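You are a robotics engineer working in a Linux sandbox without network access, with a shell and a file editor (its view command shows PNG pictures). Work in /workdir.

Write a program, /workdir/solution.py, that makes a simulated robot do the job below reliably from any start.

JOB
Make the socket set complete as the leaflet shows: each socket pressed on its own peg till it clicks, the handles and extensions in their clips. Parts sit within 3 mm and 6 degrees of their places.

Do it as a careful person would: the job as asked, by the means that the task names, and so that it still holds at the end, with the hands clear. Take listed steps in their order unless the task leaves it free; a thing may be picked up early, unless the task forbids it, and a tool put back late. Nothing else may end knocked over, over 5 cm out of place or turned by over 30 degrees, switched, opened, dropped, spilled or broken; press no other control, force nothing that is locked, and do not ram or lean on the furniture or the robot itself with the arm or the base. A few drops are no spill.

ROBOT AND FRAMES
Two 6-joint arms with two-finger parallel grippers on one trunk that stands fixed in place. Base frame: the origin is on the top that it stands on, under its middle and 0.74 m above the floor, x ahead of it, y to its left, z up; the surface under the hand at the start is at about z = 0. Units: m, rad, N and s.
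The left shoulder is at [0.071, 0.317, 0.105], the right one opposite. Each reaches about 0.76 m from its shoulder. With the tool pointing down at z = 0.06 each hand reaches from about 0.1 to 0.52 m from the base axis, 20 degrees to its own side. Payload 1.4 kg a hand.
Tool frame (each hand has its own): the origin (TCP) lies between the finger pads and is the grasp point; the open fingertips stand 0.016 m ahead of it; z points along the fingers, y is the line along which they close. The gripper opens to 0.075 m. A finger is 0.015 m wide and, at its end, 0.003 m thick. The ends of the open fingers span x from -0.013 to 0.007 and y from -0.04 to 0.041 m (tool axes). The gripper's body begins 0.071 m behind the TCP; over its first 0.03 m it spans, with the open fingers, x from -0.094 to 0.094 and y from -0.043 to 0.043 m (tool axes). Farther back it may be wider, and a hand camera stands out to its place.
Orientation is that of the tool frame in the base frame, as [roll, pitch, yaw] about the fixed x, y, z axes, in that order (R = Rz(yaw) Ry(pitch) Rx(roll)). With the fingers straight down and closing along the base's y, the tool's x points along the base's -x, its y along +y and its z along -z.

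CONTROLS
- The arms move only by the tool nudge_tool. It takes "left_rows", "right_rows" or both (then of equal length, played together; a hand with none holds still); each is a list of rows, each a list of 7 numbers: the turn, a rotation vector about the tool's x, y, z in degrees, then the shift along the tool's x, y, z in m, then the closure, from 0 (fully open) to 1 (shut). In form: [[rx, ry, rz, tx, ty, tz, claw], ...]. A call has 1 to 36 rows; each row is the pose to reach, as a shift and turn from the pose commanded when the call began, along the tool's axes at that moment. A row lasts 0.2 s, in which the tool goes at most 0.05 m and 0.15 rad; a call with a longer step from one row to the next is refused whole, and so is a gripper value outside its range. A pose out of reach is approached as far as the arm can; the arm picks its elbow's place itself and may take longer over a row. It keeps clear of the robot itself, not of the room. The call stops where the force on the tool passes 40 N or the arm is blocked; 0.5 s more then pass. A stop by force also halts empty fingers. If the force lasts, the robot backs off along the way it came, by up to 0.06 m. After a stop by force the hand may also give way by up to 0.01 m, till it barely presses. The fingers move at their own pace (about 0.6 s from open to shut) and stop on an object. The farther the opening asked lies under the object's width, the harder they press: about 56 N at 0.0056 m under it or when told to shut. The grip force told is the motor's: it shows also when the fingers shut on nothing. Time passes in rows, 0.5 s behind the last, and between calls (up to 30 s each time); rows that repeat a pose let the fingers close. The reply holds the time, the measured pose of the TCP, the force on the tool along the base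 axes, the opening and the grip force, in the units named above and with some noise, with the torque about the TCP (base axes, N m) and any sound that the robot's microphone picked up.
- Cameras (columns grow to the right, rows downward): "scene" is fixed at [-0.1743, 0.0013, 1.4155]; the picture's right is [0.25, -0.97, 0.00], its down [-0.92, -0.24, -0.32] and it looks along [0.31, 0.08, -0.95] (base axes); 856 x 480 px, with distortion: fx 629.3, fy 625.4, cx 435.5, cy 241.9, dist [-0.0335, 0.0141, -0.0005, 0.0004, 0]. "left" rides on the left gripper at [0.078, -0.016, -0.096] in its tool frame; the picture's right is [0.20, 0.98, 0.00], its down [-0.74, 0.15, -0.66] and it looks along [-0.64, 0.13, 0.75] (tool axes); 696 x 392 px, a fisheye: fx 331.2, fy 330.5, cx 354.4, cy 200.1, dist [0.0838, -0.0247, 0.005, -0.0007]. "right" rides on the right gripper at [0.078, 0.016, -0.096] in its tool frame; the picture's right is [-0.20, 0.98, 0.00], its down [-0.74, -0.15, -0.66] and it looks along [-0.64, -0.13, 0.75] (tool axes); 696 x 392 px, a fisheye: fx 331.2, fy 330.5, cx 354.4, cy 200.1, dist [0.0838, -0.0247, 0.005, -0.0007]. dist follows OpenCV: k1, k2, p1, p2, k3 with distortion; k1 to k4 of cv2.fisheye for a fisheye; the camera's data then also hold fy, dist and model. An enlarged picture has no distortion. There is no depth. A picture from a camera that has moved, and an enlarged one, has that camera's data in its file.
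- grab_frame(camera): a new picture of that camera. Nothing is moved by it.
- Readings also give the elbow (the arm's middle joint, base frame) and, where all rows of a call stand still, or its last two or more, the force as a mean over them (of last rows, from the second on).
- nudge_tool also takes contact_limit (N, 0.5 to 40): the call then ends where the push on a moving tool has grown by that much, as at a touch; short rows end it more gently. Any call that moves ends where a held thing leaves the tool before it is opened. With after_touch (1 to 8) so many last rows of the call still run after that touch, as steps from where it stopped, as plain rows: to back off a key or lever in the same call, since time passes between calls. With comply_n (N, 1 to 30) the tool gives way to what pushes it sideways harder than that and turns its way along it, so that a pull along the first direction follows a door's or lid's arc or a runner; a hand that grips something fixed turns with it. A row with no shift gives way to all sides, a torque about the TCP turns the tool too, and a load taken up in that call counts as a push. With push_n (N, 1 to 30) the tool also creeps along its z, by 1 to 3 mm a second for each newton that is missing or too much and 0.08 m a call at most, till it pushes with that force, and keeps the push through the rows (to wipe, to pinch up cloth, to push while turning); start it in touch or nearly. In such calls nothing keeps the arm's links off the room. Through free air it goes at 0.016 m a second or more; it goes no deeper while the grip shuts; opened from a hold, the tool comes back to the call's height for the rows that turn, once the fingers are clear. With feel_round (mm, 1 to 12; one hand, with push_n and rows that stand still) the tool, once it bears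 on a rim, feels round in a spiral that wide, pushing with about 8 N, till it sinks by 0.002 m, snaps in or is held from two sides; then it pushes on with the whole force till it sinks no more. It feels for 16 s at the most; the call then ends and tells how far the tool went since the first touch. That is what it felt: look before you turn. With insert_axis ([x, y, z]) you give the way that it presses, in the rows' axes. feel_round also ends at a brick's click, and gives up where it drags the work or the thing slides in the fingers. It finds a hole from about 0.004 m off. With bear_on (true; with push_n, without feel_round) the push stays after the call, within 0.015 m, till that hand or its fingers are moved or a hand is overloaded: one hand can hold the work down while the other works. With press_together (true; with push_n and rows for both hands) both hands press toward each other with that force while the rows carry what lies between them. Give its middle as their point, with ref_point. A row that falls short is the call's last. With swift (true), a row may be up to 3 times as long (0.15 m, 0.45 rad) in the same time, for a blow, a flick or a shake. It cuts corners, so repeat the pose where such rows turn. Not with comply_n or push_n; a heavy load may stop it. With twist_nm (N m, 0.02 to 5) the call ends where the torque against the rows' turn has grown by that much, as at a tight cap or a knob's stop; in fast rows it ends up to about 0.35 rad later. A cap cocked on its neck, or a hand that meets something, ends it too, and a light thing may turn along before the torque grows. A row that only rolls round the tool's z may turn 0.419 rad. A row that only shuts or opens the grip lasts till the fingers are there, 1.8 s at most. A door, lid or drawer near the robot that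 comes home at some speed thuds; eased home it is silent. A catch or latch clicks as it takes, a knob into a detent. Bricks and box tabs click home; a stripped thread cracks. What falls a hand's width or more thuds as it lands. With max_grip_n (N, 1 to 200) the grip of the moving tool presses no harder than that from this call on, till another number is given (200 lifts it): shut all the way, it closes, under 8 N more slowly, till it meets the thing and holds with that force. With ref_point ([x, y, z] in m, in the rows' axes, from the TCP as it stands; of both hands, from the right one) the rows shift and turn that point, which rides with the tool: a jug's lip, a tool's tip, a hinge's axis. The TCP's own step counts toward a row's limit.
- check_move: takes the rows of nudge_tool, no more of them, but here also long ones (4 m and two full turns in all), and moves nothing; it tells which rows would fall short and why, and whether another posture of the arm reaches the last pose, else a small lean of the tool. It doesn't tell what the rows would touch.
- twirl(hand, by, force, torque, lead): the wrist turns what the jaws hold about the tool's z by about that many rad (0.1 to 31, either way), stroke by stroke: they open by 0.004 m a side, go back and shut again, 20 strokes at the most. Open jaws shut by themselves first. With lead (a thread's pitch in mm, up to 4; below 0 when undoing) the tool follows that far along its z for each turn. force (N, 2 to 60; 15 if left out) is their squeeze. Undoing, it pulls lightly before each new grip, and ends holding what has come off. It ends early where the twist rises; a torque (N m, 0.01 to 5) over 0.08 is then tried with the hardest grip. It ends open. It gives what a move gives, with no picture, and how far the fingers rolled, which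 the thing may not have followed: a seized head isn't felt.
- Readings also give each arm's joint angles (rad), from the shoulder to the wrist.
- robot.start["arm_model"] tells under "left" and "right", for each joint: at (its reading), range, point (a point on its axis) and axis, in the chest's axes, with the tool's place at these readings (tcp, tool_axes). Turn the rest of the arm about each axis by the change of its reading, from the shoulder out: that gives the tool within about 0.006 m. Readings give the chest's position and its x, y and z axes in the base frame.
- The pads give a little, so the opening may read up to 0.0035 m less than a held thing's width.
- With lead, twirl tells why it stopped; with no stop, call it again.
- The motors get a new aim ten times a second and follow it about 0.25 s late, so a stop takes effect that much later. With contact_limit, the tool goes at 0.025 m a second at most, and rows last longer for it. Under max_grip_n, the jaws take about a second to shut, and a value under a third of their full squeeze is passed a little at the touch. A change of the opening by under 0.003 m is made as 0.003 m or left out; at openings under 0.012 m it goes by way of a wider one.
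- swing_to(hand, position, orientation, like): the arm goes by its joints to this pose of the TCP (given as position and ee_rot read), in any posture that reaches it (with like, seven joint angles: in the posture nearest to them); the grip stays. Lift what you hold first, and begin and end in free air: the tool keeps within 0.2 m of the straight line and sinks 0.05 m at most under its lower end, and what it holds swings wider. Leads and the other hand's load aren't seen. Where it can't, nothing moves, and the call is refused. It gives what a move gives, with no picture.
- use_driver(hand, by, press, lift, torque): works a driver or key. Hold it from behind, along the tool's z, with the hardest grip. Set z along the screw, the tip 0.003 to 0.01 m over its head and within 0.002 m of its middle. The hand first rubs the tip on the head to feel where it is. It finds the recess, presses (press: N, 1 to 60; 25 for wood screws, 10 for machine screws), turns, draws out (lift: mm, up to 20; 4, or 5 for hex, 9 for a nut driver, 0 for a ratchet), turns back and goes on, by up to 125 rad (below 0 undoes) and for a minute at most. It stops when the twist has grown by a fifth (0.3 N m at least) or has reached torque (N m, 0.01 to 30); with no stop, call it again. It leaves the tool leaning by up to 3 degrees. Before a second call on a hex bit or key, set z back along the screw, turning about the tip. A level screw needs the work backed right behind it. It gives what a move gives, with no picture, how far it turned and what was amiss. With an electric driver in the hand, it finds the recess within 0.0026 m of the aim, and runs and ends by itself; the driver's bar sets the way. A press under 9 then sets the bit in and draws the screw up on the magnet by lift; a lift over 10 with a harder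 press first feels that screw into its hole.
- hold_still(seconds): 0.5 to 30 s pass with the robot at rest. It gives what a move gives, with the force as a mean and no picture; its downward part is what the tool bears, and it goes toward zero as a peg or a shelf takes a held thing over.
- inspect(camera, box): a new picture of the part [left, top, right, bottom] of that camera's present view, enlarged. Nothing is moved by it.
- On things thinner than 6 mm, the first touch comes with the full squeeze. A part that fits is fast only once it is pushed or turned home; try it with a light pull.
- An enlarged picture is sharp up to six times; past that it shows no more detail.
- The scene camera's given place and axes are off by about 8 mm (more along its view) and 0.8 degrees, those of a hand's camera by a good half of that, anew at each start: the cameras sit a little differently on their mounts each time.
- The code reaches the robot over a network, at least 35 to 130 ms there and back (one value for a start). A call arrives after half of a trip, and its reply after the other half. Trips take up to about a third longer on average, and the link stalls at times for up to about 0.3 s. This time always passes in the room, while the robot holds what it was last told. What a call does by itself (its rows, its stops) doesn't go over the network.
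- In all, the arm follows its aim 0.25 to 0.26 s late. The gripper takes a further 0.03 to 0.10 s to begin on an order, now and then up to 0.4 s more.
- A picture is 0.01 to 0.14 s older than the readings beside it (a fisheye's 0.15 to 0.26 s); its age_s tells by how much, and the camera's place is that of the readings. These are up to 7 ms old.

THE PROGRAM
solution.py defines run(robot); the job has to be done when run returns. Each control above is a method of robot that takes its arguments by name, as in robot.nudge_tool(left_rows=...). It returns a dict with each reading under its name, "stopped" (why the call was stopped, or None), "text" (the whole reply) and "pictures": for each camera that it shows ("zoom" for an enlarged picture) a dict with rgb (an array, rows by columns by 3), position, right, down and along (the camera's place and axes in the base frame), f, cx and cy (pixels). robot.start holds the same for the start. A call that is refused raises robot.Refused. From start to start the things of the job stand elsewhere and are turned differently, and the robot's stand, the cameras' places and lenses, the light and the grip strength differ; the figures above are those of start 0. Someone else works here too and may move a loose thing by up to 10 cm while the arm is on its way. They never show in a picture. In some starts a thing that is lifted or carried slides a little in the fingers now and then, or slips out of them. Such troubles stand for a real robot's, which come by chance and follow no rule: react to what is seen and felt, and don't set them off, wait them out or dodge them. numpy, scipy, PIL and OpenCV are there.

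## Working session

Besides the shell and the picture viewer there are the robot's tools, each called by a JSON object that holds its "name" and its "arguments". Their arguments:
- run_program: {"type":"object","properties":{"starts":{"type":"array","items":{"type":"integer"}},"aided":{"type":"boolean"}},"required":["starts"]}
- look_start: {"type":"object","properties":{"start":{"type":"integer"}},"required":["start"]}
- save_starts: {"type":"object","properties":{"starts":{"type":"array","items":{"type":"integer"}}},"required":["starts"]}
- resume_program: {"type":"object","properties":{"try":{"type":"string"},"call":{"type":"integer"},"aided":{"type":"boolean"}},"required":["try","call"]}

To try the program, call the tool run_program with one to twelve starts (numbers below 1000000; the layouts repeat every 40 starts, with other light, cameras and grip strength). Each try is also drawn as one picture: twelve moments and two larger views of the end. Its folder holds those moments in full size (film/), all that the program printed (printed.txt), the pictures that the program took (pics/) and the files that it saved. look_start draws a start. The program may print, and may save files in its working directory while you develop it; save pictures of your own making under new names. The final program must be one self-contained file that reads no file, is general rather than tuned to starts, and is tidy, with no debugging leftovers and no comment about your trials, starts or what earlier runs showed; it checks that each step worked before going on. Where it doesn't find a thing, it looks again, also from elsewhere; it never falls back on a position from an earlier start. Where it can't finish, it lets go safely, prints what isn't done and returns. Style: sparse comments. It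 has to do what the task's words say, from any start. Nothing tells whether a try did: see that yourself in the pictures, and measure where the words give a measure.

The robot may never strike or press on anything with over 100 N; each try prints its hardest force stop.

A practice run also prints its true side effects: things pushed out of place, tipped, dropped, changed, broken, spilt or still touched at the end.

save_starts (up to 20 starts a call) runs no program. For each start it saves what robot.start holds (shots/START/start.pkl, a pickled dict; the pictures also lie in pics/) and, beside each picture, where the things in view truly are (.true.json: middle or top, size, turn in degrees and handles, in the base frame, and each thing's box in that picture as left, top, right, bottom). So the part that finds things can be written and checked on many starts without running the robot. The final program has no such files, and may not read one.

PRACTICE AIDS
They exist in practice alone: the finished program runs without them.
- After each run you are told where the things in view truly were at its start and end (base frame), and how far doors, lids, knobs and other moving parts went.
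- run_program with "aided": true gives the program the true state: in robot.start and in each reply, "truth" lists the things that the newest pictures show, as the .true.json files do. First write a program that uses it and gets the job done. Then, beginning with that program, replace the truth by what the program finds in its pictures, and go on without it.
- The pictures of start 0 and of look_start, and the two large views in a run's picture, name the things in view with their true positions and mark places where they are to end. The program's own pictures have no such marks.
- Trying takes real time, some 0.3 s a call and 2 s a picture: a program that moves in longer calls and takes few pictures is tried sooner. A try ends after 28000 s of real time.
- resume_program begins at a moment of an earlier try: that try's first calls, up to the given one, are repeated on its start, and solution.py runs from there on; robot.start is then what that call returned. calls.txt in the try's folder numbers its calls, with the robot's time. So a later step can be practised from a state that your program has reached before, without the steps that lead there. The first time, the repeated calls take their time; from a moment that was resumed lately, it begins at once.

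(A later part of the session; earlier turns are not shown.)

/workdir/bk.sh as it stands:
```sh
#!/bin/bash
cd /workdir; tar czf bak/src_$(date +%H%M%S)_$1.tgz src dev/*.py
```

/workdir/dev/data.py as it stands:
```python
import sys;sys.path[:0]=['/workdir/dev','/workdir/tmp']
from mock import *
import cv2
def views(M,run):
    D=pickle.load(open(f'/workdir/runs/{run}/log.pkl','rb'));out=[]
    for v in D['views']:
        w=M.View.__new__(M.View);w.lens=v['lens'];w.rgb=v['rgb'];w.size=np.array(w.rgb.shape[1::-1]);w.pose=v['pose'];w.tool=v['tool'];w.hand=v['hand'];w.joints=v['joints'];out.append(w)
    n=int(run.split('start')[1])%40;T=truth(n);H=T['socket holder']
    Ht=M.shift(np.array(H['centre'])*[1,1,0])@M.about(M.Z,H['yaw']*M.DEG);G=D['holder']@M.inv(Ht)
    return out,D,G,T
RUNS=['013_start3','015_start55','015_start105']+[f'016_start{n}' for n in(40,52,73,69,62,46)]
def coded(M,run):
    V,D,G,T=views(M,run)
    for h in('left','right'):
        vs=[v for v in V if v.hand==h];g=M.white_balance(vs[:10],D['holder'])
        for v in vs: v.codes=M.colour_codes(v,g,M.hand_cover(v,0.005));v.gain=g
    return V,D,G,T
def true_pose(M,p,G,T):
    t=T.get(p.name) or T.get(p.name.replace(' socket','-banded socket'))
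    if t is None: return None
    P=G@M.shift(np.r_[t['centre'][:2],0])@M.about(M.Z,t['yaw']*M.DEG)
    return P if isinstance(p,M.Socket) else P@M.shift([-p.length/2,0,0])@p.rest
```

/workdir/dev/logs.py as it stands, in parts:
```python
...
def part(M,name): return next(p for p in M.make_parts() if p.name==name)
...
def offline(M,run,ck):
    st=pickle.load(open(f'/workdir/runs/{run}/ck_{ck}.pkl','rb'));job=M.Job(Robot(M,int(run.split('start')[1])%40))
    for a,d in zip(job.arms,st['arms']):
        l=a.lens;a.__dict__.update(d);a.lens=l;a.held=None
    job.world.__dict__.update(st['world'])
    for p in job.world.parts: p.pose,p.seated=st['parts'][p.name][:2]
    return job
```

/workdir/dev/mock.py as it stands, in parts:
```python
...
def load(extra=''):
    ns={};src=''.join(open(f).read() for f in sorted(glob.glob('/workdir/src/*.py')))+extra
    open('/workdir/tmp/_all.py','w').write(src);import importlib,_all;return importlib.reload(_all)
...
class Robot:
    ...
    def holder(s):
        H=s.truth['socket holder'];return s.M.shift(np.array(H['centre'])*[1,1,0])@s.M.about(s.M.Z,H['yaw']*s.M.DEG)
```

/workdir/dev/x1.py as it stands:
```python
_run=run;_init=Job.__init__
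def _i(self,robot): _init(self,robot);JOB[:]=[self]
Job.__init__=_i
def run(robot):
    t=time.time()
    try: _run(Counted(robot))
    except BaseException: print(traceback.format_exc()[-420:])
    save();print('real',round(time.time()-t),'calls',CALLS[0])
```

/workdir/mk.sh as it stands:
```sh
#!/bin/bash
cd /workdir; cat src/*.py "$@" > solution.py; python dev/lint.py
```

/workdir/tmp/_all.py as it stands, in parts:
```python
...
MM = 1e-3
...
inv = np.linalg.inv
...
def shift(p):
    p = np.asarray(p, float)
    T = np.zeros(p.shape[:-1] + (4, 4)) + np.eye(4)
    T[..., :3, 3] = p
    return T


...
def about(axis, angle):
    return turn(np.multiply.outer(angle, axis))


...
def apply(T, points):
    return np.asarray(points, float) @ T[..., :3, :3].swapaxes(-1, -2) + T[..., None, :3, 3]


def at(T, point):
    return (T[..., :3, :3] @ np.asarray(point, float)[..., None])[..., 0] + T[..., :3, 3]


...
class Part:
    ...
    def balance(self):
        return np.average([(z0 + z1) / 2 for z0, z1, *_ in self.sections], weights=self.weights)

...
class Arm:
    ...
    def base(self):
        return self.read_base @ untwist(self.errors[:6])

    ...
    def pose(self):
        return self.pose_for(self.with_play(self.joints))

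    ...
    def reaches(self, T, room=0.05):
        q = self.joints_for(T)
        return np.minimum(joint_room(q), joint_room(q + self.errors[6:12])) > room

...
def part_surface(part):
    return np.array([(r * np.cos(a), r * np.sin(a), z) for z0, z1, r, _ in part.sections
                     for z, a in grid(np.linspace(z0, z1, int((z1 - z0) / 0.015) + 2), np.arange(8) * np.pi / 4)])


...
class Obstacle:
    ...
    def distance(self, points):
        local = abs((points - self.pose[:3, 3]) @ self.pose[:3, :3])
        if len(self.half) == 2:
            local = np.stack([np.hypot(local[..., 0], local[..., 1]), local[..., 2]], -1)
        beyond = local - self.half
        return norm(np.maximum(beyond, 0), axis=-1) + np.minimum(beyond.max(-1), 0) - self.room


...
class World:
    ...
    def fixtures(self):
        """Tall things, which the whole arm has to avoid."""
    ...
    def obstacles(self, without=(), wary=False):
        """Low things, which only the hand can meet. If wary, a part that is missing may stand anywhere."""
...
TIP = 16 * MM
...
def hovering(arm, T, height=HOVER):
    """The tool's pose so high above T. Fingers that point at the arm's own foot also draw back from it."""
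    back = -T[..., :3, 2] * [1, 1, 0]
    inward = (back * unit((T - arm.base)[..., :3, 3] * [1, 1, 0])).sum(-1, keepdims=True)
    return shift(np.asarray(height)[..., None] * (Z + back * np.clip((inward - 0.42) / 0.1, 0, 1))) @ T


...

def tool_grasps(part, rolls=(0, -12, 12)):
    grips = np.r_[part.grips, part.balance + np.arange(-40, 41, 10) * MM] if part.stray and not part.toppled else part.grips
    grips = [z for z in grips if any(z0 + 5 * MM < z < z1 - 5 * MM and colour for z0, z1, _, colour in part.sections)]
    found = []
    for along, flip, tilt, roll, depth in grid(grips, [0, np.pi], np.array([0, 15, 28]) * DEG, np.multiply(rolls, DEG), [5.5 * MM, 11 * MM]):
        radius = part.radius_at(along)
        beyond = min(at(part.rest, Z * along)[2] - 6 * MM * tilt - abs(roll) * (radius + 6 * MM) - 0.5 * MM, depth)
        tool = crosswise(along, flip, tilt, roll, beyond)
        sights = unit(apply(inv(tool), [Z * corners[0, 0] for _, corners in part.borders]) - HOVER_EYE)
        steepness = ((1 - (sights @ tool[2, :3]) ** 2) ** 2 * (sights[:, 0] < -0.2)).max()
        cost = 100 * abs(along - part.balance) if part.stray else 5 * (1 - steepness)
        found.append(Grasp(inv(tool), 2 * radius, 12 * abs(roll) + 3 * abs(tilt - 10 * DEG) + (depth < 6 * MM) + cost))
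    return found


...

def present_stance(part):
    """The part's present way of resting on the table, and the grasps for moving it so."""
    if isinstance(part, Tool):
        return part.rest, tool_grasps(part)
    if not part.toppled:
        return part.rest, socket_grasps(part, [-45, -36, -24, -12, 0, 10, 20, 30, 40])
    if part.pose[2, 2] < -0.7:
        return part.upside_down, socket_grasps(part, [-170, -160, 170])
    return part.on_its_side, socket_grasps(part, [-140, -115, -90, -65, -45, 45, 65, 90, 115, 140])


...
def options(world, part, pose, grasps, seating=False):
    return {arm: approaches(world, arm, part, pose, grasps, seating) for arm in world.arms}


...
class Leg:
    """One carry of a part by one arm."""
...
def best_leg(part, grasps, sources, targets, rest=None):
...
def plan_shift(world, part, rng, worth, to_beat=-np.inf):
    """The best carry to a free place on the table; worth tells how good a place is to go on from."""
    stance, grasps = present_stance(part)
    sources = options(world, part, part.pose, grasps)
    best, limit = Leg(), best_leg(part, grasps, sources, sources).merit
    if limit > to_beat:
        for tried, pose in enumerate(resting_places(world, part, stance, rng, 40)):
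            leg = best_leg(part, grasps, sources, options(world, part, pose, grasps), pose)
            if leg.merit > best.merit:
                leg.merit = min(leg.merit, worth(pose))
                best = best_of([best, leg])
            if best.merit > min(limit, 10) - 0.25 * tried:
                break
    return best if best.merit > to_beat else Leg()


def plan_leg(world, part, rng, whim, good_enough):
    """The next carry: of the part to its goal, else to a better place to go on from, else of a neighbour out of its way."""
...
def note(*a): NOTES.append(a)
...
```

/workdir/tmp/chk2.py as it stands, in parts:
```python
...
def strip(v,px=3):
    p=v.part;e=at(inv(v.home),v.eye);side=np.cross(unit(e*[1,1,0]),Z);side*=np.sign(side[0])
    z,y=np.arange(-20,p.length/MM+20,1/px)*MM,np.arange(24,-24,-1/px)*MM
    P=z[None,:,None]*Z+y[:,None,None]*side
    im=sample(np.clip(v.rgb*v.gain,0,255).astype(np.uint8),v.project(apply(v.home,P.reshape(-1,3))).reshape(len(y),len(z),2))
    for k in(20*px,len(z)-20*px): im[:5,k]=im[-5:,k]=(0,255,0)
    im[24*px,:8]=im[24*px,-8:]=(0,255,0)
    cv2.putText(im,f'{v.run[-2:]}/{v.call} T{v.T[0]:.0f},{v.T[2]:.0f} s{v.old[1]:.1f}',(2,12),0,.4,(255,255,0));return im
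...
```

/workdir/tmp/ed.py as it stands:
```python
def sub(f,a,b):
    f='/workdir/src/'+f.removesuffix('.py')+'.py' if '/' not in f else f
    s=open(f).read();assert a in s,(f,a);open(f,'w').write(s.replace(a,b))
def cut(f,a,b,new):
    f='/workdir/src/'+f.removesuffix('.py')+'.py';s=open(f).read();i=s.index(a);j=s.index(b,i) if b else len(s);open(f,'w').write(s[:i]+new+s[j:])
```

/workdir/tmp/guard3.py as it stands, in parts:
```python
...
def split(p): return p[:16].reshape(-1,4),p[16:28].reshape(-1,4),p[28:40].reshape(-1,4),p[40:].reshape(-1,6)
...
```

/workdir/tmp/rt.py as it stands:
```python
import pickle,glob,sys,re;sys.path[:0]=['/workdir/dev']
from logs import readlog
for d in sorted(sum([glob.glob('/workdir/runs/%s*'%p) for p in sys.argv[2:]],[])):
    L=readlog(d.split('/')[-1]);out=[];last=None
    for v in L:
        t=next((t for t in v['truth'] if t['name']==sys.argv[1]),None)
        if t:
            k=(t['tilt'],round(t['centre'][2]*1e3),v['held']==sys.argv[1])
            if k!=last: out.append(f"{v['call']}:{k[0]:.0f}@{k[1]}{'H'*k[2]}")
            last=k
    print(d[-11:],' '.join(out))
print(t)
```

{"name": "run_program", "arguments": {"starts": [82,48,102,63,64,65], "aided": true}}

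```text
start 82: the program ran to its end; ended at 1240 s after 626 calls; force stops 0; side effects: none; picture: runs/052_start82/film.png
truly, at the start (base frame, m): socket holder middle [0.3, -0.267, 0.018], turned -82.0 degrees; ratchet handle middle [0.246, 0.187, 0.017], turned 6.0 degrees; short extension middle [0.336, -0.605, 0.01], turned -49.0 degrees; long extension middle [0.24, -0.719, 0.009], turned 4.0 degrees; spinner handle middle [0.419, 0.041, 0.013], turned -88.0 degrees; red-banded socket middle [0.055, -0.11, 0.021], turned -114.0 degrees; orange-banded socket middle [0.053, -0.632, 0.021], turned -15.0 degrees; yellow-banded socket middle [0.225, 0.033, 0.021], turned 73.0 degrees; green-banded socket middle [0.233, -0.565, 0.021], turned 70.0 degrees; teal-banded socket middle [0.283, 0.101, 0.019], turned -155.0 degrees; blue-banded socket middle [0.049, -0.478, 0.019], turned -118.0 degrees; purple-banded socket middle [0.08, 0.045, 0.019], turned 6.0 degrees; pink-banded socket middle [0.195, -0.505, 0.019], turned 132.0 degrees; brown-banded socket middle [0.228, -0.024, 0.019], turned -24.0 degrees; white-banded socket middle [0.139, -0.577, 0.019], turned -48.0 degrees; black-banded socket middle [0.186, 0.129, 0.019], turned 95.0 degrees
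truly, at the end (base frame, m): socket holder middle [0.3, -0.267, 0.018], turned -82.0 degrees; ratchet handle middle [0.254, -0.216, 0.036], turned -81.0 degrees; short extension middle [0.28, -0.393, 0.031], turned -81.0 degrees; long extension middle [0.203, -0.191, 0.031], turned -82.0 degrees; spinner handle middle [0.23, -0.364, 0.031], turned -82.0 degrees; red-banded socket middle [0.355, -0.106, 0.033], turned -58.0 degrees; orange-banded socket middle [0.363, -0.159, 0.033], turned 154.0 degrees; yellow-banded socket middle [0.37, -0.209, 0.033], turned 80.0 degrees; green-banded socket middle [0.377, -0.255, 0.033], turned 77.0 degrees; teal-banded socket middle [0.383, -0.298, 0.031], turned 91.0 degrees; blue-banded socket middle [0.389, -0.338, 0.031], turned -56.0 degrees; purple-banded socket middle [0.395, -0.374, 0.031], turned -128.0 degrees; pink-banded socket middle [0.4, -0.408, 0.031], turned 129.0 degrees; brown-banded socket middle [0.291, -0.114, 0.031], turned -48.0 degrees; white-banded socket middle [0.298, -0.157, 0.031], turned 58.0 degrees; black-banded socket middle [0.304, -0.2, 0.031], turned 40.0 degrees
The set is complete.
real 980 calls 626

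start 48: the program ran to its end; ended at 1097 s after 601 calls; force stops 1, the hardest at 40 N; side effects: none; picture: runs/052_start48/film.png
truly, at the start (base frame, m): socket holder middle [0.338, -0.202, 0.018], turned -92.0 degrees; ratchet handle middle [0.296, 0.26, 0.017], turned 4.0 degrees; short extension middle [0.469, -0.527, 0.01], turned -61.0 degrees; long extension middle [0.294, -0.664, 0.009], turned 9.0 degrees; spinner handle middle [0.437, 0.105, 0.013], turned -108.0 degrees; red-banded socket middle [0.104, -0.052, 0.021], turned -89.0 degrees; orange-banded socket middle [0.099, -0.578, 0.021], turned -2.0 degrees; yellow-banded socket middle [0.278, 0.085, 0.021], turned 77.0 degrees; green-banded socket middle [0.285, -0.519, 0.021], turned 71.0 degrees; teal-banded socket middle [0.352, 0.192, 0.019], turned -132.0 degrees; blue-banded socket middle [0.171, -0.398, 0.019], turned -112.0 degrees; purple-banded socket middle [0.097, 0.091, 0.019], turned 20.0 degrees; pink-banded socket middle [0.444, -0.45, 0.019], turned 153.0 degrees; brown-banded socket middle [0.262, 0.142, 0.019], turned -41.0 degrees; white-banded socket middle [0.14, -0.5, 0.019], turned -45.0 degrees; black-banded socket middle [0.209, 0.135, 0.019], turned 72.0 degrees
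truly, at the end (base frame, m): socket holder middle [0.338, -0.202, 0.018], turned -92.0 degrees; ratchet handle middle [0.301, -0.146, 0.036], turned -91.0 degrees; short extension middle [0.297, -0.324, 0.031], turned -91.0 degrees; long extension middle [0.257, -0.111, 0.031], turned -92.0 degrees; spinner handle middle [0.518, 0.077, 0.013], turned -108.0 degrees; red-banded socket middle [0.42, -0.054, 0.033], turned -139.0 degrees; orange-banded socket middle [0.419, -0.108, 0.033], turned 147.0 degrees; yellow-banded socket middle [0.417, -0.158, 0.033], turned 75.0 degrees; green-banded socket middle [0.416, -0.205, 0.033], turned 169.0 degrees; teal-banded socket middle [0.415, -0.249, 0.031], turned -153.0 degrees; blue-banded socket middle [0.413, -0.288, 0.031], turned -93.0 degrees; purple-banded socket middle [0.412, -0.325, 0.031], turned -145.0 degrees; pink-banded socket middle [0.411, -0.359, 0.031], turned 100.0 degrees; brown-banded socket middle [0.356, -0.051, 0.031], turned -51.0 degrees; white-banded socket middle [0.355, -0.094, 0.031], turned 63.0 degrees; black-banded socket middle [0.354, -0.138, 0.031], turned 17.0 degrees
Not done: spinner handle.
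real 897 calls 601

start 102: the program ran to its end; ended at 1073 s after 583 calls; force stops 0; side effects: none; picture: runs/052_start102/film.png
truly, at the start (base frame, m): socket holder middle [0.352, -0.122, 0.018], turned -94.0 degrees; ratchet handle middle [0.322, 0.333, 0.017], turned 3.0 degrees; short extension middle [0.428, -0.437, 0.01], turned -63.0 degrees; long extension middle [0.26, -0.545, 0.009], turned 11.0 degrees; spinner handle middle [0.463, 0.214, 0.013], turned -121.0 degrees; red-banded socket middle [0.107, 0.023, 0.021], turned -113.0 degrees; orange-banded socket middle [0.107, -0.459, 0.021], turned -7.0 degrees; yellow-banded socket middle [0.21, 0.133, 0.021], turned 46.0 degrees; green-banded socket middle [0.276, -0.41, 0.021], turned 82.0 degrees; teal-banded socket middle [0.366, 0.26, 0.019], turned -126.0 degrees; purple-banded socket middle [0.168, 0.201, 0.019], turned 27.0 degrees; pink-banded socket middle [0.355, -0.372, 0.019], turned 121.0 degrees; brown-banded socket middle [0.266, 0.192, 0.019], turned -73.0 degrees; white-banded socket middle [0.279, -0.462, 0.019], turned -80.0 degrees; black-banded socket middle [0.172, 0.264, 0.019], turned 141.0 degrees; grey-banded socket middle [0.191, -0.473, 0.019], turned 144.0 degrees
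truly, at the end (base frame, m): socket holder middle [0.352, -0.122, 0.018], turned -94.0 degrees; ratchet handle middle [0.317, -0.063, 0.036], turned -94.0 degrees; short extension middle [0.305, -0.241, 0.031], turned -93.0 degrees; long extension middle [0.273, -0.028, 0.031], turned -94.0 degrees; spinner handle middle [0.261, -0.202, 0.031], turned -94.0 degrees; red-banded socket middle [0.44, 0.023, 0.033], turned -67.0 degrees; orange-banded socket middle [0.436, -0.03, 0.033], turned 150.0 degrees; yellow-banded socket middle [0.432, -0.081, 0.034], turned 23.0 degrees; green-banded socket middle [0.43, -0.127, 0.033], turned 169.0 degrees; teal-banded socket middle [0.427, -0.171, 0.031], turned 153.0 degrees; blue-banded socket middle [0.424, -0.211, 0.031], turned -79.0 degrees; purple-banded socket middle [0.421, -0.247, 0.031], turned -7.0 degrees; pink-banded socket middle [0.419, -0.281, 0.031], turned 67.0 degrees; brown-banded socket middle [0.376, 0.029, 0.031], turned -84.0 degrees; white-banded socket middle [0.373, -0.014, 0.031], turned -3.0 degrees; black-banded socket middle [0.37, -0.058, 0.031], turned -21.0 degrees
The set is complete.
real 854 calls 583

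start 63: the program ran to its end; ended at 1324 s after 699 calls; force stops 0; side effects: none; picture: runs/052_start63/film.png
truly, at the start (base frame, m): socket holder middle [0.288, -0.271, 0.018], turned -83.0 degrees; ratchet handle middle [0.307, 0.209, 0.017], turned -1.0 degrees; short extension middle [0.351, -0.54, 0.01], turned -98.0 degrees; long extension middle [0.301, -0.72, 0.009], turned -30.0 degrees; spinner handle middle [0.461, 0.022, 0.013], turned -111.0 degrees; red-banded socket middle [0.077, -0.099, 0.021], turned -67.0 degrees; orange-banded socket middle [0.101, -0.657, 0.021], turned -25.0 degrees; yellow-banded socket middle [0.224, 0.04, 0.021], turned 68.0 degrees; green-banded socket middle [0.112, -0.457, 0.021], turned 60.0 degrees; teal-banded socket middle [0.294, 0.114, 0.019], turned -158.0 degrees; blue-banded socket middle [0.043, -0.459, 0.019], turned -60.0 degrees; purple-banded socket middle [0.109, 0.058, 0.019], turned -27.0 degrees; pink-banded socket middle [0.298, -0.503, 0.019], turned 150.0 degrees; brown-banded socket middle [0.156, 0.05, 0.019], turned -71.0 degrees; white-banded socket middle [0.094, -0.518, 0.019], turned -40.0 degrees; black-banded socket middle [0.155, 0.139, 0.019], turned 106.0 degrees
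truly, at the end (base frame, m): socket holder middle [0.288, -0.271, 0.018], turned -83.0 degrees; ratchet handle middle [0.243, -0.22, 0.036], turned -82.0 degrees; short extension middle [0.266, -0.399, 0.031], turned -82.0 degrees; long extension middle [0.194, -0.193, 0.031], turned -82.0 degrees; spinner handle middle [0.217, -0.368, 0.031], turned -82.0 degrees; red-banded socket middle [0.346, -0.111, 0.033], turned -122.0 degrees; orange-banded socket middle [0.353, -0.165, 0.033], turned 146.0 degrees; yellow-banded socket middle [0.359, -0.215, 0.033], turned 79.0 degrees; green-banded socket middle [0.366, -0.261, 0.033], turned 94.0 degrees; teal-banded socket middle [0.371, -0.304, 0.031], turned 97.0 degrees; blue-banded socket middle [0.376, -0.344, 0.031], turned 5.0 degrees; purple-banded socket middle [0.381, -0.38, 0.031], turned -167.0 degrees; pink-banded socket middle [0.386, -0.414, 0.031], turned 136.0 degrees; brown-banded socket middle [0.282, -0.119, 0.031], turned -103.0 degrees; white-banded socket middle [0.288, -0.162, 0.031], turned 74.0 degrees; black-banded socket middle [0.293, -0.205, 0.031], turned 52.0 degrees
The set is complete.
real 1059 calls 699

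start 64: the program ran to its end; ended at 1082 s after 585 calls; force stops 0; side effects: none; picture: runs/052_start64/film.png
truly, at the start (base frame, m): socket holder middle [0.359, 0.18, 0.018], turned -92.0 degrees; ratchet handle middle [0.218, 0.632, 0.017], turned 1.0 degrees; short extension middle [0.384, -0.15, 0.01], turned -114.0 degrees; long extension middle [0.246, -0.245, 0.009], turned 10.0 degrees; spinner handle middle [0.48, 0.51, 0.013], turned -89.0 degrees; red-banded socket middle [0.174, 0.386, 0.021], turned -70.0 degrees; orange-banded socket middle [0.142, -0.119, 0.021], turned -32.0 degrees; yellow-banded socket middle [0.299, 0.497, 0.021], turned 93.0 degrees; green-banded socket middle [0.277, -0.129, 0.021], turned 83.0 degrees; teal-banded socket middle [0.405, 0.477, 0.019], turned -160.0 degrees; blue-banded socket middle [0.21, -0.042, 0.019], turned -114.0 degrees; purple-banded socket middle [0.099, 0.451, 0.019], turned -44.0 degrees; pink-banded socket middle [0.34, -0.038, 0.019], turned 178.0 degrees; brown-banded socket middle [0.215, 0.521, 0.019], turned -46.0 degrees; white-banded socket middle [0.269, -0.067, 0.019], turned -43.0 degrees; black-banded socket middle [0.269, 0.575, 0.019], turned 88.0 degrees
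truly, at the end (base frame, m): socket holder middle [0.359, 0.18, 0.018], turned -92.0 degrees; ratchet handle middle [0.322, 0.238, 0.036], turned -91.0 degrees; short extension middle [0.317, 0.059, 0.031], turned -92.0 degrees; long extension middle [0.278, 0.272, 0.031], turned -92.0 degrees; spinner handle middle [0.273, 0.096, 0.031], turned -91.0 degrees; red-banded socket middle [0.441, 0.329, 0.033], turned -134.0 degrees; orange-banded socket middle [0.44, 0.275, 0.033], turned -16.0 degrees; yellow-banded socket middle [0.438, 0.224, 0.033], turned -13.0 degrees; green-banded socket middle [0.437, 0.178, 0.033], turned 69.0 degrees; teal-banded socket middle [0.436, 0.135, 0.031], turned 117.0 degrees; blue-banded socket middle [0.435, 0.094, 0.031], turned -107.0 degrees; purple-banded socket middle [0.434, 0.058, 0.031], turned 142.0 degrees; pink-banded socket middle [0.433, 0.024, 0.031], turned -155.0 degrees; brown-banded socket middle [0.377, 0.332, 0.031], turned -88.0 degrees; white-banded socket middle [0.376, 0.289, 0.031], turned 14.0 degrees; black-banded socket middle [0.375, 0.245, 0.031], turned 26.0 degrees
The set is complete.
real 893 calls 585

start 65: the program ran to its end; ended at 1176 s after 619 calls; force stops 0; side effects: none; picture: runs/052_start65/film.png
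truly, at the start (base frame, m): socket holder middle [0.361, -0.21, 0.018], turned -87.0 degrees; ratchet handle middle [0.37, 0.265, 0.017], turned 7.0 degrees; short extension middle [0.438, -0.54, 0.01], turned -66.0 degrees; long extension middle [0.408, -0.651, 0.009], turned 4.0 degrees; spinner handle middle [0.432, 0.083, 0.013], turned -83.0 degrees; red-banded socket middle [0.117, -0.037, 0.021], turned -85.0 degrees; orange-banded socket middle [0.146, -0.557, 0.021], turned -41.0 degrees; yellow-banded socket middle [0.153, 0.049, 0.021], turned 98.0 degrees; green-banded socket middle [0.161, -0.485, 0.021], turned 42.0 degrees; teal-banded socket middle [0.365, 0.177, 0.019], turned -124.0 degrees; blue-banded socket middle [0.169, -0.408, 0.019], turned -85.0 degrees; purple-banded socket middle [0.133, 0.13, 0.019], turned 14.0 degrees; pink-banded socket middle [0.444, -0.459, 0.019], turned 133.0 degrees; brown-banded socket middle [0.221, 0.1, 0.019], turned -30.0 degrees; white-banded socket middle [0.339, -0.53, 0.019], turned -73.0 degrees; black-banded socket middle [0.181, 0.165, 0.019], turned 74.0 degrees
truly, at the end (base frame, m): socket holder middle [0.361, -0.21, 0.018], turned -87.0 degrees; ratchet handle middle [0.319, -0.156, 0.036], turned -87.0 degrees; short extension middle [0.331, -0.335, 0.031], turned -87.0 degrees; long extension middle [0.271, -0.126, 0.031], turned -86.0 degrees; spinner handle middle [0.282, -0.302, 0.031], turned -86.0 degrees; red-banded socket middle [0.43, -0.055, 0.033], turned -131.0 degrees; orange-banded socket middle [0.433, -0.109, 0.033], turned 99.0 degrees; yellow-banded socket middle [0.436, -0.16, 0.033], turned 88.0 degrees; green-banded socket middle [0.438, -0.206, 0.033], turned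 172.0 degrees; teal-banded socket middle [0.441, -0.25, 0.031], turned -132.0 degrees; blue-banded socket middle [0.443, -0.289, 0.031], turned -65.0 degrees; purple-banded socket middle [0.445, -0.326, 0.031], turned -145.0 degrees; pink-banded socket middle [0.447, -0.36, 0.031], turned 112.0 degrees; brown-banded socket middle [0.366, -0.058, 0.031], turned -28.0 degrees; white-banded socket middle [0.368, -0.101, 0.031], turned -3.0 degrees; black-banded socket middle [0.371, -0.145, 0.031], turned 24.0 degrees
The set is complete.
real 921 calls 619
```

```bash
cd /workdir && ./ev.sh 052; python tmp/rt.py "ratchet handle" 052 | cut -c1-200 | head -6; grep -n -i "spinner\|TEXT.*stop" runs/052_start48/notes.txt | cut -c1-200 | head -30
```

```text
== 052_start102
196 retry2 yellow; 217 LEG teal socket left 13.55 rest; 506 check 0.43 0.25
== 052_start48
142 heard: snap | stopped in row 2 (right hand): the force on the tool pas; 375 retry2 deep red; 385 retry3 deep red; 490 check 0.44 0.0; 498 stopped in row 6 (left hand): the held thing left the tool; the comman; 498 T slip left hand; 528 id spinner handle 7.56; 528 NO WAY spinner handle [507.7, 81.5, 13.0]; 570 check 0.42 0.5; 570 NO WAY spinner handle [507.7, 81.5, 13.0]; 585 check 0.38 0.5; 585 NO WAY spinner handle [507.7, 81.5, 13.0]
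== 052_start63
145 retry2 red; 153 retry3 red; 179 retry2 orange; 187 retry3 orange; 215 retry2 yellow; 223 retry3 yellow; 374 retry2 black; 462 stopped in row 27 (right hand): the held thing left the tool; the comm; 462 T slip right hand; 494 LEG deep blue socket right 8.56 rest; 525 id deep blue 7.22
== 052_start64
274 retry2 pink; 282 retry3 pink; 345 stopped in row 6 (left hand): the held thing left the tool; the comman; 345 T slip left hand; 367 id grey 8.17
== 052_start65
177 retry2 yellow; 186 retry3 yellow; 272 T missed pink socket; 293 id pink 7.48; 458 stopped in row 11 (right hand): the held thing left the tool; the comm; 458 T slip right hand; 484 id short extension 9.11; 601 check 0.4 1.25
== 052_start82
216 stopped in row 11 (right hand): the held thing left the tool; the comm; 216 T slip right hand; 235 LEG blue socket right 8.01 rest; 264 LEG blue socket right 10.16 rest; 294 id blue 7.92; 416 retry2 grey
52_start102 6:1@17 493:1@56H 506:1@36 578:2@36
052_start48 6:1@17 475:1@57H 490:15@35 568:3@36 583:2@36
052_start63 6:1@17 589:0@53H 602:1@36 694:3@36
052_start64 6:1@17 495:1@54H 510:1@36 580:3@36
052_start65 6:1@17 514:1@59H 530:2@36
052_start82 6:1@17 535:1@54H 547:9@36 621:2@36
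56:121   identify spinner handle 7.42
91:142     TEXT nudge_tool heard: snap | stopped in row 2 (right hand): the force on the tool passed its limit at 40 N (the readings are from after the stop); the commanded pose is now the measured on
375:490 LEG spinner handle left 9.65 rest
376:494 spot spinner handle 0.78 0.75 [-2.2, 4.5, 0.0]
380:498     TEXT nudge_tool stopped in row 6 (left hand): the held thing left the tool; the commanded pose is now the measured one
390:516   seek spinner handle [50.4, 50.4, -18.5] [508.6, 82.3, 13.0] [-0.3, -1.0, -0.0]
397:528   seek spinner handle [52.0, 52.0, -22.5] [507.6, 83.5, 14.8] [-0.3, -1.0, 0.0]
398:528   identify spinner handle 7.56
400:528 NO WAY spinner handle [507.7, 81.5, 13.0]
401:528 CHECKPOINT spinner handle 528
455:570 NO WAY spinner handle [507.7, 81.5, 13.0]
456:570 CHECKPOINT spinner handle 570
489:585 NO WAY spinner handle [507.7, 81.5, 13.0]
490:585 CHECKPOINT spinner handle 585
```

```bash
cd /workdir && cat dev/logs.py && cat > tmp/nw.py <<'E'
import sys;sys.path[:0]=['/workdir/dev']
from logs import *
M=load('\ndef note(*a): pass');from _all import *
L=offline(M,'052_start48',528);w=L.world;p=w.parts[18]
print(p.pose.round(3),w.leaflet[:3,3].round(3),[a.base[:3,3].round(3) for a in w.arms])
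for stray in(False,True):
  for rolls in((0,-12,12),(-24,24),(-36,36)):
    p.stray=stray;g=tool_grasps(p,rolls);o=options(w,p,p.pose,g)
    print(stray,rolls,len(g),[(a.hand,np.isfinite(m).sum(),m.max().round(1),int(a.reaches(t).sum()),int((a.reaches(t)&a.reaches(hovering(a,t))).sum())) for a,(m,t) in o.items()])
E
python tmp/nw.py
```

```text
import sys;sys.path[:0]=['/workdir/dev']
from data import *
def readlog(run):
    f=open(f'/workdir/runs/{run}/log.pkl','rb')
    while True:
        try: yield from pickle.load(f)
        except (EOFError,pickle.UnpicklingError): return
def logviews(M,run,first=0,calls=None):
    out=[]
    for d in readlog(run):
        if d['call']<first or (calls and d['call'] not in calls): continue
        v=M.View.__new__(M.View);v.__dict__.update(d);v.rgb=cv2.imdecode(d['png'],1);v.size=np.array(v.rgb.shape[1::-1])
        v.codes=v.backdrop=np.where(M.hand_cover(v),-1,M.colour_codes(v.smooth(0.6)));out.append(v)
    return out
def part(M,name): return next(p for p in M.make_parts() if p.name==name)
def sheet(ims,cols,w,h=None):
    h=h or w;o=[]
    for im in ims:
        s=min(w/im.shape[1],h/im.shape[0]);im=cv2.resize(im,None,fx=s,fy=s,interpolation=cv2.INTER_AREA if s<1 else cv2.INTER_CUBIC)[:h,:w];o.append(np.pad(im,((0,h-im.shape[0]),(0,w-im.shape[1]),(0,0))))
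    o+=[o[0]*0]*(-len(o)%cols);cv2.imwrite('/workdir/tmp/a.png',np.vstack([np.hstack(o[i:i+cols]) for i in range(0,len(o),cols)])[...,::-1])
def dots(im,px,col,r=1):
    for p in px: cv2.circle(im,(int(p[0]*16),int(p[1]*16)),int(r*16),col,-1,cv2.LINE_AA,4)
def offline(M,run,ck):
    st=pickle.load(open(f'/workdir/runs/{run}/ck_{ck}.pkl','rb'));job=M.Job(Robot(M,int(run.split('start')[1])%40))
    for a,d in zip(job.arms,st['arms']):
        l=a.lens;a.__dict__.update(d);a.lens=l;a.held=None
    job.world.__dict__.update(st['world'])
    for p in job.world.parts: p.pose,p.seated=st['parts'][p.name][:2]
    return job
[[ 0.    -0.96  -0.279  0.53 ]
 [ 0.     0.279 -0.96   0.158]
 [ 1.     0.     0.     0.013]
 [ 0.     0.     0.     1.   ]] [ 0.506 -0.124  0.   ] [array([0.051, 0.303, 0.103]), array([ 0.072, -0.301,  0.097])]
False (0, -12, 12) 36 [('left', np.int64(0), np.float64(-inf), 18, 12), ('right', np.int64(0), np.float64(-inf), 2, 0)]
False (-24, 24) 24 [('left', np.int64(0), np.float64(-inf), 12, 12), ('right', np.int64(0), np.float64(-inf), 2, 2)]
False (-36, 36) 24 [('left', np.int64(4), np.float64(-18.9), 12, 12), ('right', np.int64(0), np.float64(-inf), 4, 2)]
True (0, -12, 12) 324 [('left', np.int64(18), np.float64(11.3), 151, 102), ('right', np.int64(1), np.float64(-26.8), 28, 14)]
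True (-24, 24) 216 [('left', np.int64(35), np.float64(8.0), 108, 108), ('right', np.int64(8), np.float64(8.9), 26, 24)]
True (-36, 36) 216 [('left', np.int64(72), np.float64(7.7), 106, 106), ('right', np.int64(12), np.float64(8.4), 36, 28)]
```

```bash
cd /workdir && cat > tmp/cov.py <<'E'
import sys;sys.path[:0]=['/workdir/dev']
from logs import *
M=load('\ndef note(*a): pass');from _all import *
L=offline(M,'052_start48',528);w=L.world;rng=np.random.default_rng(0)
w.parts[18].pose=None
print('holder',w.holder[:2,3].round(2),'leaflet',w.leaflet[:2,3].round(2))
kinds=[(18,0),(17,0),(4,0),(4,1)]
rows={}
for k,st in kinds:
    p=w.parts[k];keep=p.pose,p.seated;p.seated=False;p.stray=True
    for x in np.arange(.66,-.05,-.07):
        s=''
        for y in np.arange(.38,-.8,-.08):
            ok=n=0
            for yaw in np.arange(4)*np.pi/4+rng.integers(2,size=4)*np.pi+.2:
                stance=p.stances[st];p.pose=shift([x,y,0])@about(Z,yaw)@shift(-at(stance,Z*p.length/2)*[1,1,0])@stance
                pts=apply(p.pose,part_surface(p))
                if min(o.distance(pts).min()+o.room for o in w.fixtures()+w.obstacles([p])[1:])<0: continue
                n+=1
                if isinstance(p,Socket) and st==0 and n>1: ok+=last;continue
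                g=present_stance(p)[1];o=options(w,p,p.pose,g);last=best_leg(p,g,o,o).merit>-np.inf;ok+=last
            s+=' ' if n==0 else '.' if ok==n else str(n-ok)
        rows.setdefault(round(x,2),[]).append(s)
    p.pose,p.seated=keep
for x,r in rows.items(): print(f'{x:5.2f}','|'.join(r))
E
time python tmp/cov.py
```

```text
holder [ 0.33 -0.2 ] leaflet [ 0.51 -0.12]
 0.66 2222      22443|1232      24441|...4      ..444|....      1..13
 0.59 ....      1.142|....      ..311|....      ...44|....      .....
 0.52 ....      ...12|....      ...21|....      ....4|....      .....
 0.45 .....     ....1|.....     .....|.....     .....|.....     .....
 0.38 .....     ... .|.....     .....|.....     ... .|.....     ... .
 0.31 .....     ... .|.....     ... .|.....     ... .|.....     ... .
 0.24 .....     ... .|.....     ... .|.....     ... .|.....     ... .
 0.17 ...............|...............|...............|...............
 0.10 . ......  .....|1  .....  .....|   .....  .....|2 1.....  .....
 0.03    .. ..1 .....|   .. ..  .....|   .  ..  .....|   .  ..  .....
-0.04 .2..1 ...1.....|..... ...1.....|..... .........|.2... .........
real	3m16.708s
user	3m12.441s
sys	0m4.419s
```

```bash
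cd /workdir && python - <<'P'
import sys;sys.path.insert(0,'/workdir/tmp')
from ed import *
sub('g_plan','''def tool_grasps(part, rolls=(0, -12, 12)):
    grips = np.r_[part.grips, part.balance + np.arange(-40, 41, 10) * MM] if part.stray and not part.toppled else part.grips
''','''def tool_grasps(part, rolls, anywhere=False):
    """Grasps across a tool at its usual grips, from which the camera sees its borders, or anywhere near its balance."""
    grips = np.r_[part.grips, part.balance + np.arange(-40, 41, 10) * MM] if anywhere else part.grips
''')
sub('g_plan',"cost = 100 * abs(along - part.balance) if part.stray else 5 * (1 - steepness)","cost = 100 * abs(along - part.balance) if anywhere else 5 * (1 - steepness)")
sub('g_plan','''def present_stance(part):
    """The part's present way of resting on the table, and the grasps for moving it so."""
    if isinstance(part, Tool):
        return part.rest, tool_grasps(part)
''','''def present_stance(part, anyhow=False):
    """The part's present way of resting on the table, and the grasps for moving it so."""
    if isinstance(part, Tool):
        return part.rest, tool_grasps(part, [0, -12, 12, -30, 30], True) if anyhow or part.stray else tool_grasps(part, [0, -12, 12])
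''')
sub('g_plan','''    stance, grasps = present_stance(part)
    sources = options(world, part, part.pose, grasps)
    best, limit = Leg(), best_leg(part, grasps, sources, sources).merit
    if limit > to_beat:
''','''    for anyhow in (False, True):
        stance, grasps = present_stance(part, anyhow)
        sources = options(world, part, part.pose, grasps)
        best, limit = Leg(), best_leg(part, grasps, sources, sources).merit
        if limit > 0:
            break
    if limit > to_beat:
''')
P
cat > tmp/nw.py <<'E'
import sys;sys.path[:0]=['/workdir/dev']
from logs import *
M=load('\ndef note(*a): pass');from _all import *
L=offline(M,'052_start48',528);w=L.world;p=w.parts[18]
for k in range(4):
    t=time.time();leg=plan_leg(w,p,L.rng,0,6-2*k);print(leg.arm.hand,leg.merit,leg.rest is None,at(inv(leg.grasp.hold),Z*TIP).round(3),time.time()-t)
    if leg.rest is None: break
    p.pose=leg.rest
E
python tmp/nw.py; sed -n 86,95p runs/052_start48/notes.txt | cut -c1-200
```

```text
left 3.2519612249798975 False [-0.005 -0.001  0.042] 1.9752352237701416
right 8.616771085446752 True [-0.011 -0.     0.062] 0.22257471084594727
137      in [0.2, -0.9, -3.3]
138      in [0.4, -1.4, -2.8]
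139      in [0.2, -0.6, -0.7]
140   down [-0.3, 0.0, 7.7] [7.4, 5.5, 2.6] 57.29
141   push 14.0 [-0.5, 0.8, 2.5] [2.4, 1.2, 12.2]
142     TEXT nudge_tool heard: snap | stopped in row 2 (right hand): the force on the tool passed its limit at 40 N (the readings are from after the stop); the commanded pose is now the measured one
142   push 18.0 [-0.5, 0.2, -0.2] [1.0, 0.7, 1.7]
144 CHECKPOINT red socket 144
144 LEG orange socket right 14.16 home
147 spot orange socket 0.81 0.0 [-0.6, -2.5, 0.0]
```

```bash
cd /workdir && cat > tmp/att.py <<'E'
import re,glob,sys,collections
tot=collections.Counter()
for d in sorted(sum([glob.glob('/workdir/runs/%s*'%p) for p in sys.argv[1:]],[])):
    out=[];n=0;hand='';name=''
    for l in open(d+'/notes.txt'):
        t=re.sub(' +',' ',l.strip()).partition(' ')[2]
        if t.startswith('LEG'):
            n=0;hand=t.split()[-3][0];name=t
        elif t.startswith('down'): n+=1
        elif 'snap' in t and 'socket' in name and n: out.append((hand.upper() if n>1 else hand)+str(n));tot[n]+=1;n=0
    print(d[-11:],' '.join(out))
print(sorted(tot.items()))
E
python tmp/att.py 042 045 049 052
```

```text
042_start43 r1 r1 r1 R2 r1 r1 r1 r1 r1 r1
042_start50 l1 r1 R2 r1 r1 r1 r1 r1 l1 r1 r1 r1 r1 r1 r1 R2
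042_start58 l1 l1 l1 l1 l1 r1 l1 r1 l1 l1 l1 l1 l1 r1 l1 l1
042_start61 r1 r1 l1 r1 l1 r1 r1 r1 l1 r1 r1 r1 r1 r1 r1
042_start67 l1 l1 l1 l1 l1 l1 l1 r1 l1 l1 l1 r1 l1 l1 l1 l1
042_start76 l1 l1 l1 r1 l1 r1 l1 r1 l1 l1 l1 r1 l1 r1 l1 l1
045_start41 l1 r1 r1 r1 r1 r1 r1 r1 r1 l1 r1 l1 r1 r1 r1 l1
045_start45 l1 l1 l1 l1 l1 r1 l1 l1 l1 l1 l1 r1 l1 l1 l1 l1
045_start47 l1 r1 l1 r1 l1 r1 r1 r1 r1 r1 l1 r1 l1 l1 l1 r1
045_start49 l1 l1 l1 l1 l1 l1 l1 r1 l1 l1 l1 L2 l1 R2 l1 l1
045_start53 l1 l1 r1 l1 l1 l1 r1 l1 l1 l1 r1 l1 r1 l1 r1 l1
045_start57 r1 r1 r1 r1 r1 r1 r1 r1 r1 l1 r1 r1 r1 r1 r1
049_start51 r1 r1 r1 r1 r1 r1 r1 r1 l1 r1 l1 r1 r1 r1 r1 R2
049_start54 l1 l1 l1 l1 l1 l1 l1 l1 l1 l1 l1 l1 l1 l1 l1 l1
049_start56 l1 r1 r1 r1 r1 r1 r1 r1 r1 r1 l1 r1 r1 r1 r1 r1
049_start59 L2 l1 l1 l1 l1 r1 l1 r1 l1 l1 L2 R3 l1 r1 l1 l1
049_start60 l1 r1 r1 r1 r1 r1 r1 r1 l1 r1 r1 r1 r1 r1 r1 R2
049_start80 l1 l1 l1 l1 l1 r1 l1 r1 l1 l1 l1 l1 l1 r1 l1 l1
52_start102 l1 r1 R2 r1 r1 r1 r1 r1 l1 r1 l1 r1 r1 r1 r1 r1
052_start48 r1 r1 r1 r1 r1 r1 r1 r1 l1 r1 r1 r1 R3 r1 r1 r1
052_start63 R3 R3 R3 r1 r1 r1 r1 r1 r1 r1 R2 r1 r1 r1 r1 r1
052_start64 l1 l1 l1 l1 l1 l1 l1 R3 l1 l1 l1 l1 l1 l1 l1 l1
052_start65 r1 r1 R3 r1 r1 r1 r1 r1 l1 r1 r1 r1 r1 r1 r1 r1
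052_start82 l1 r1 r1 r1 r1 r1 r1 r1 r1 r1 r1 R2 r1 r1 r1 r1
[(1, 357), (2, 12), (3, 7)]
```

```bash
cd /workdir && ./mk.sh dev/dbg.py dev/x1.py; timeout 500 python dev/smoke.py 26 0.2 ratchet,spinner,long; ./bk.sh pre053
```

```text
unused: ['SHOW']
Not done: spinner handle.
left ['spinner handle'] calls 1823 325 s Counter({'TROUBLE the right arm stopped: force': 5, 'TROUBLE something slipped out of the left hand': 3, 'TROUBLE the left arm stopped: force': 2, 'TROUBLE the long extension is no longer where ': 2, 'TROUBLE something slipped out of the right han': 1}) []
```

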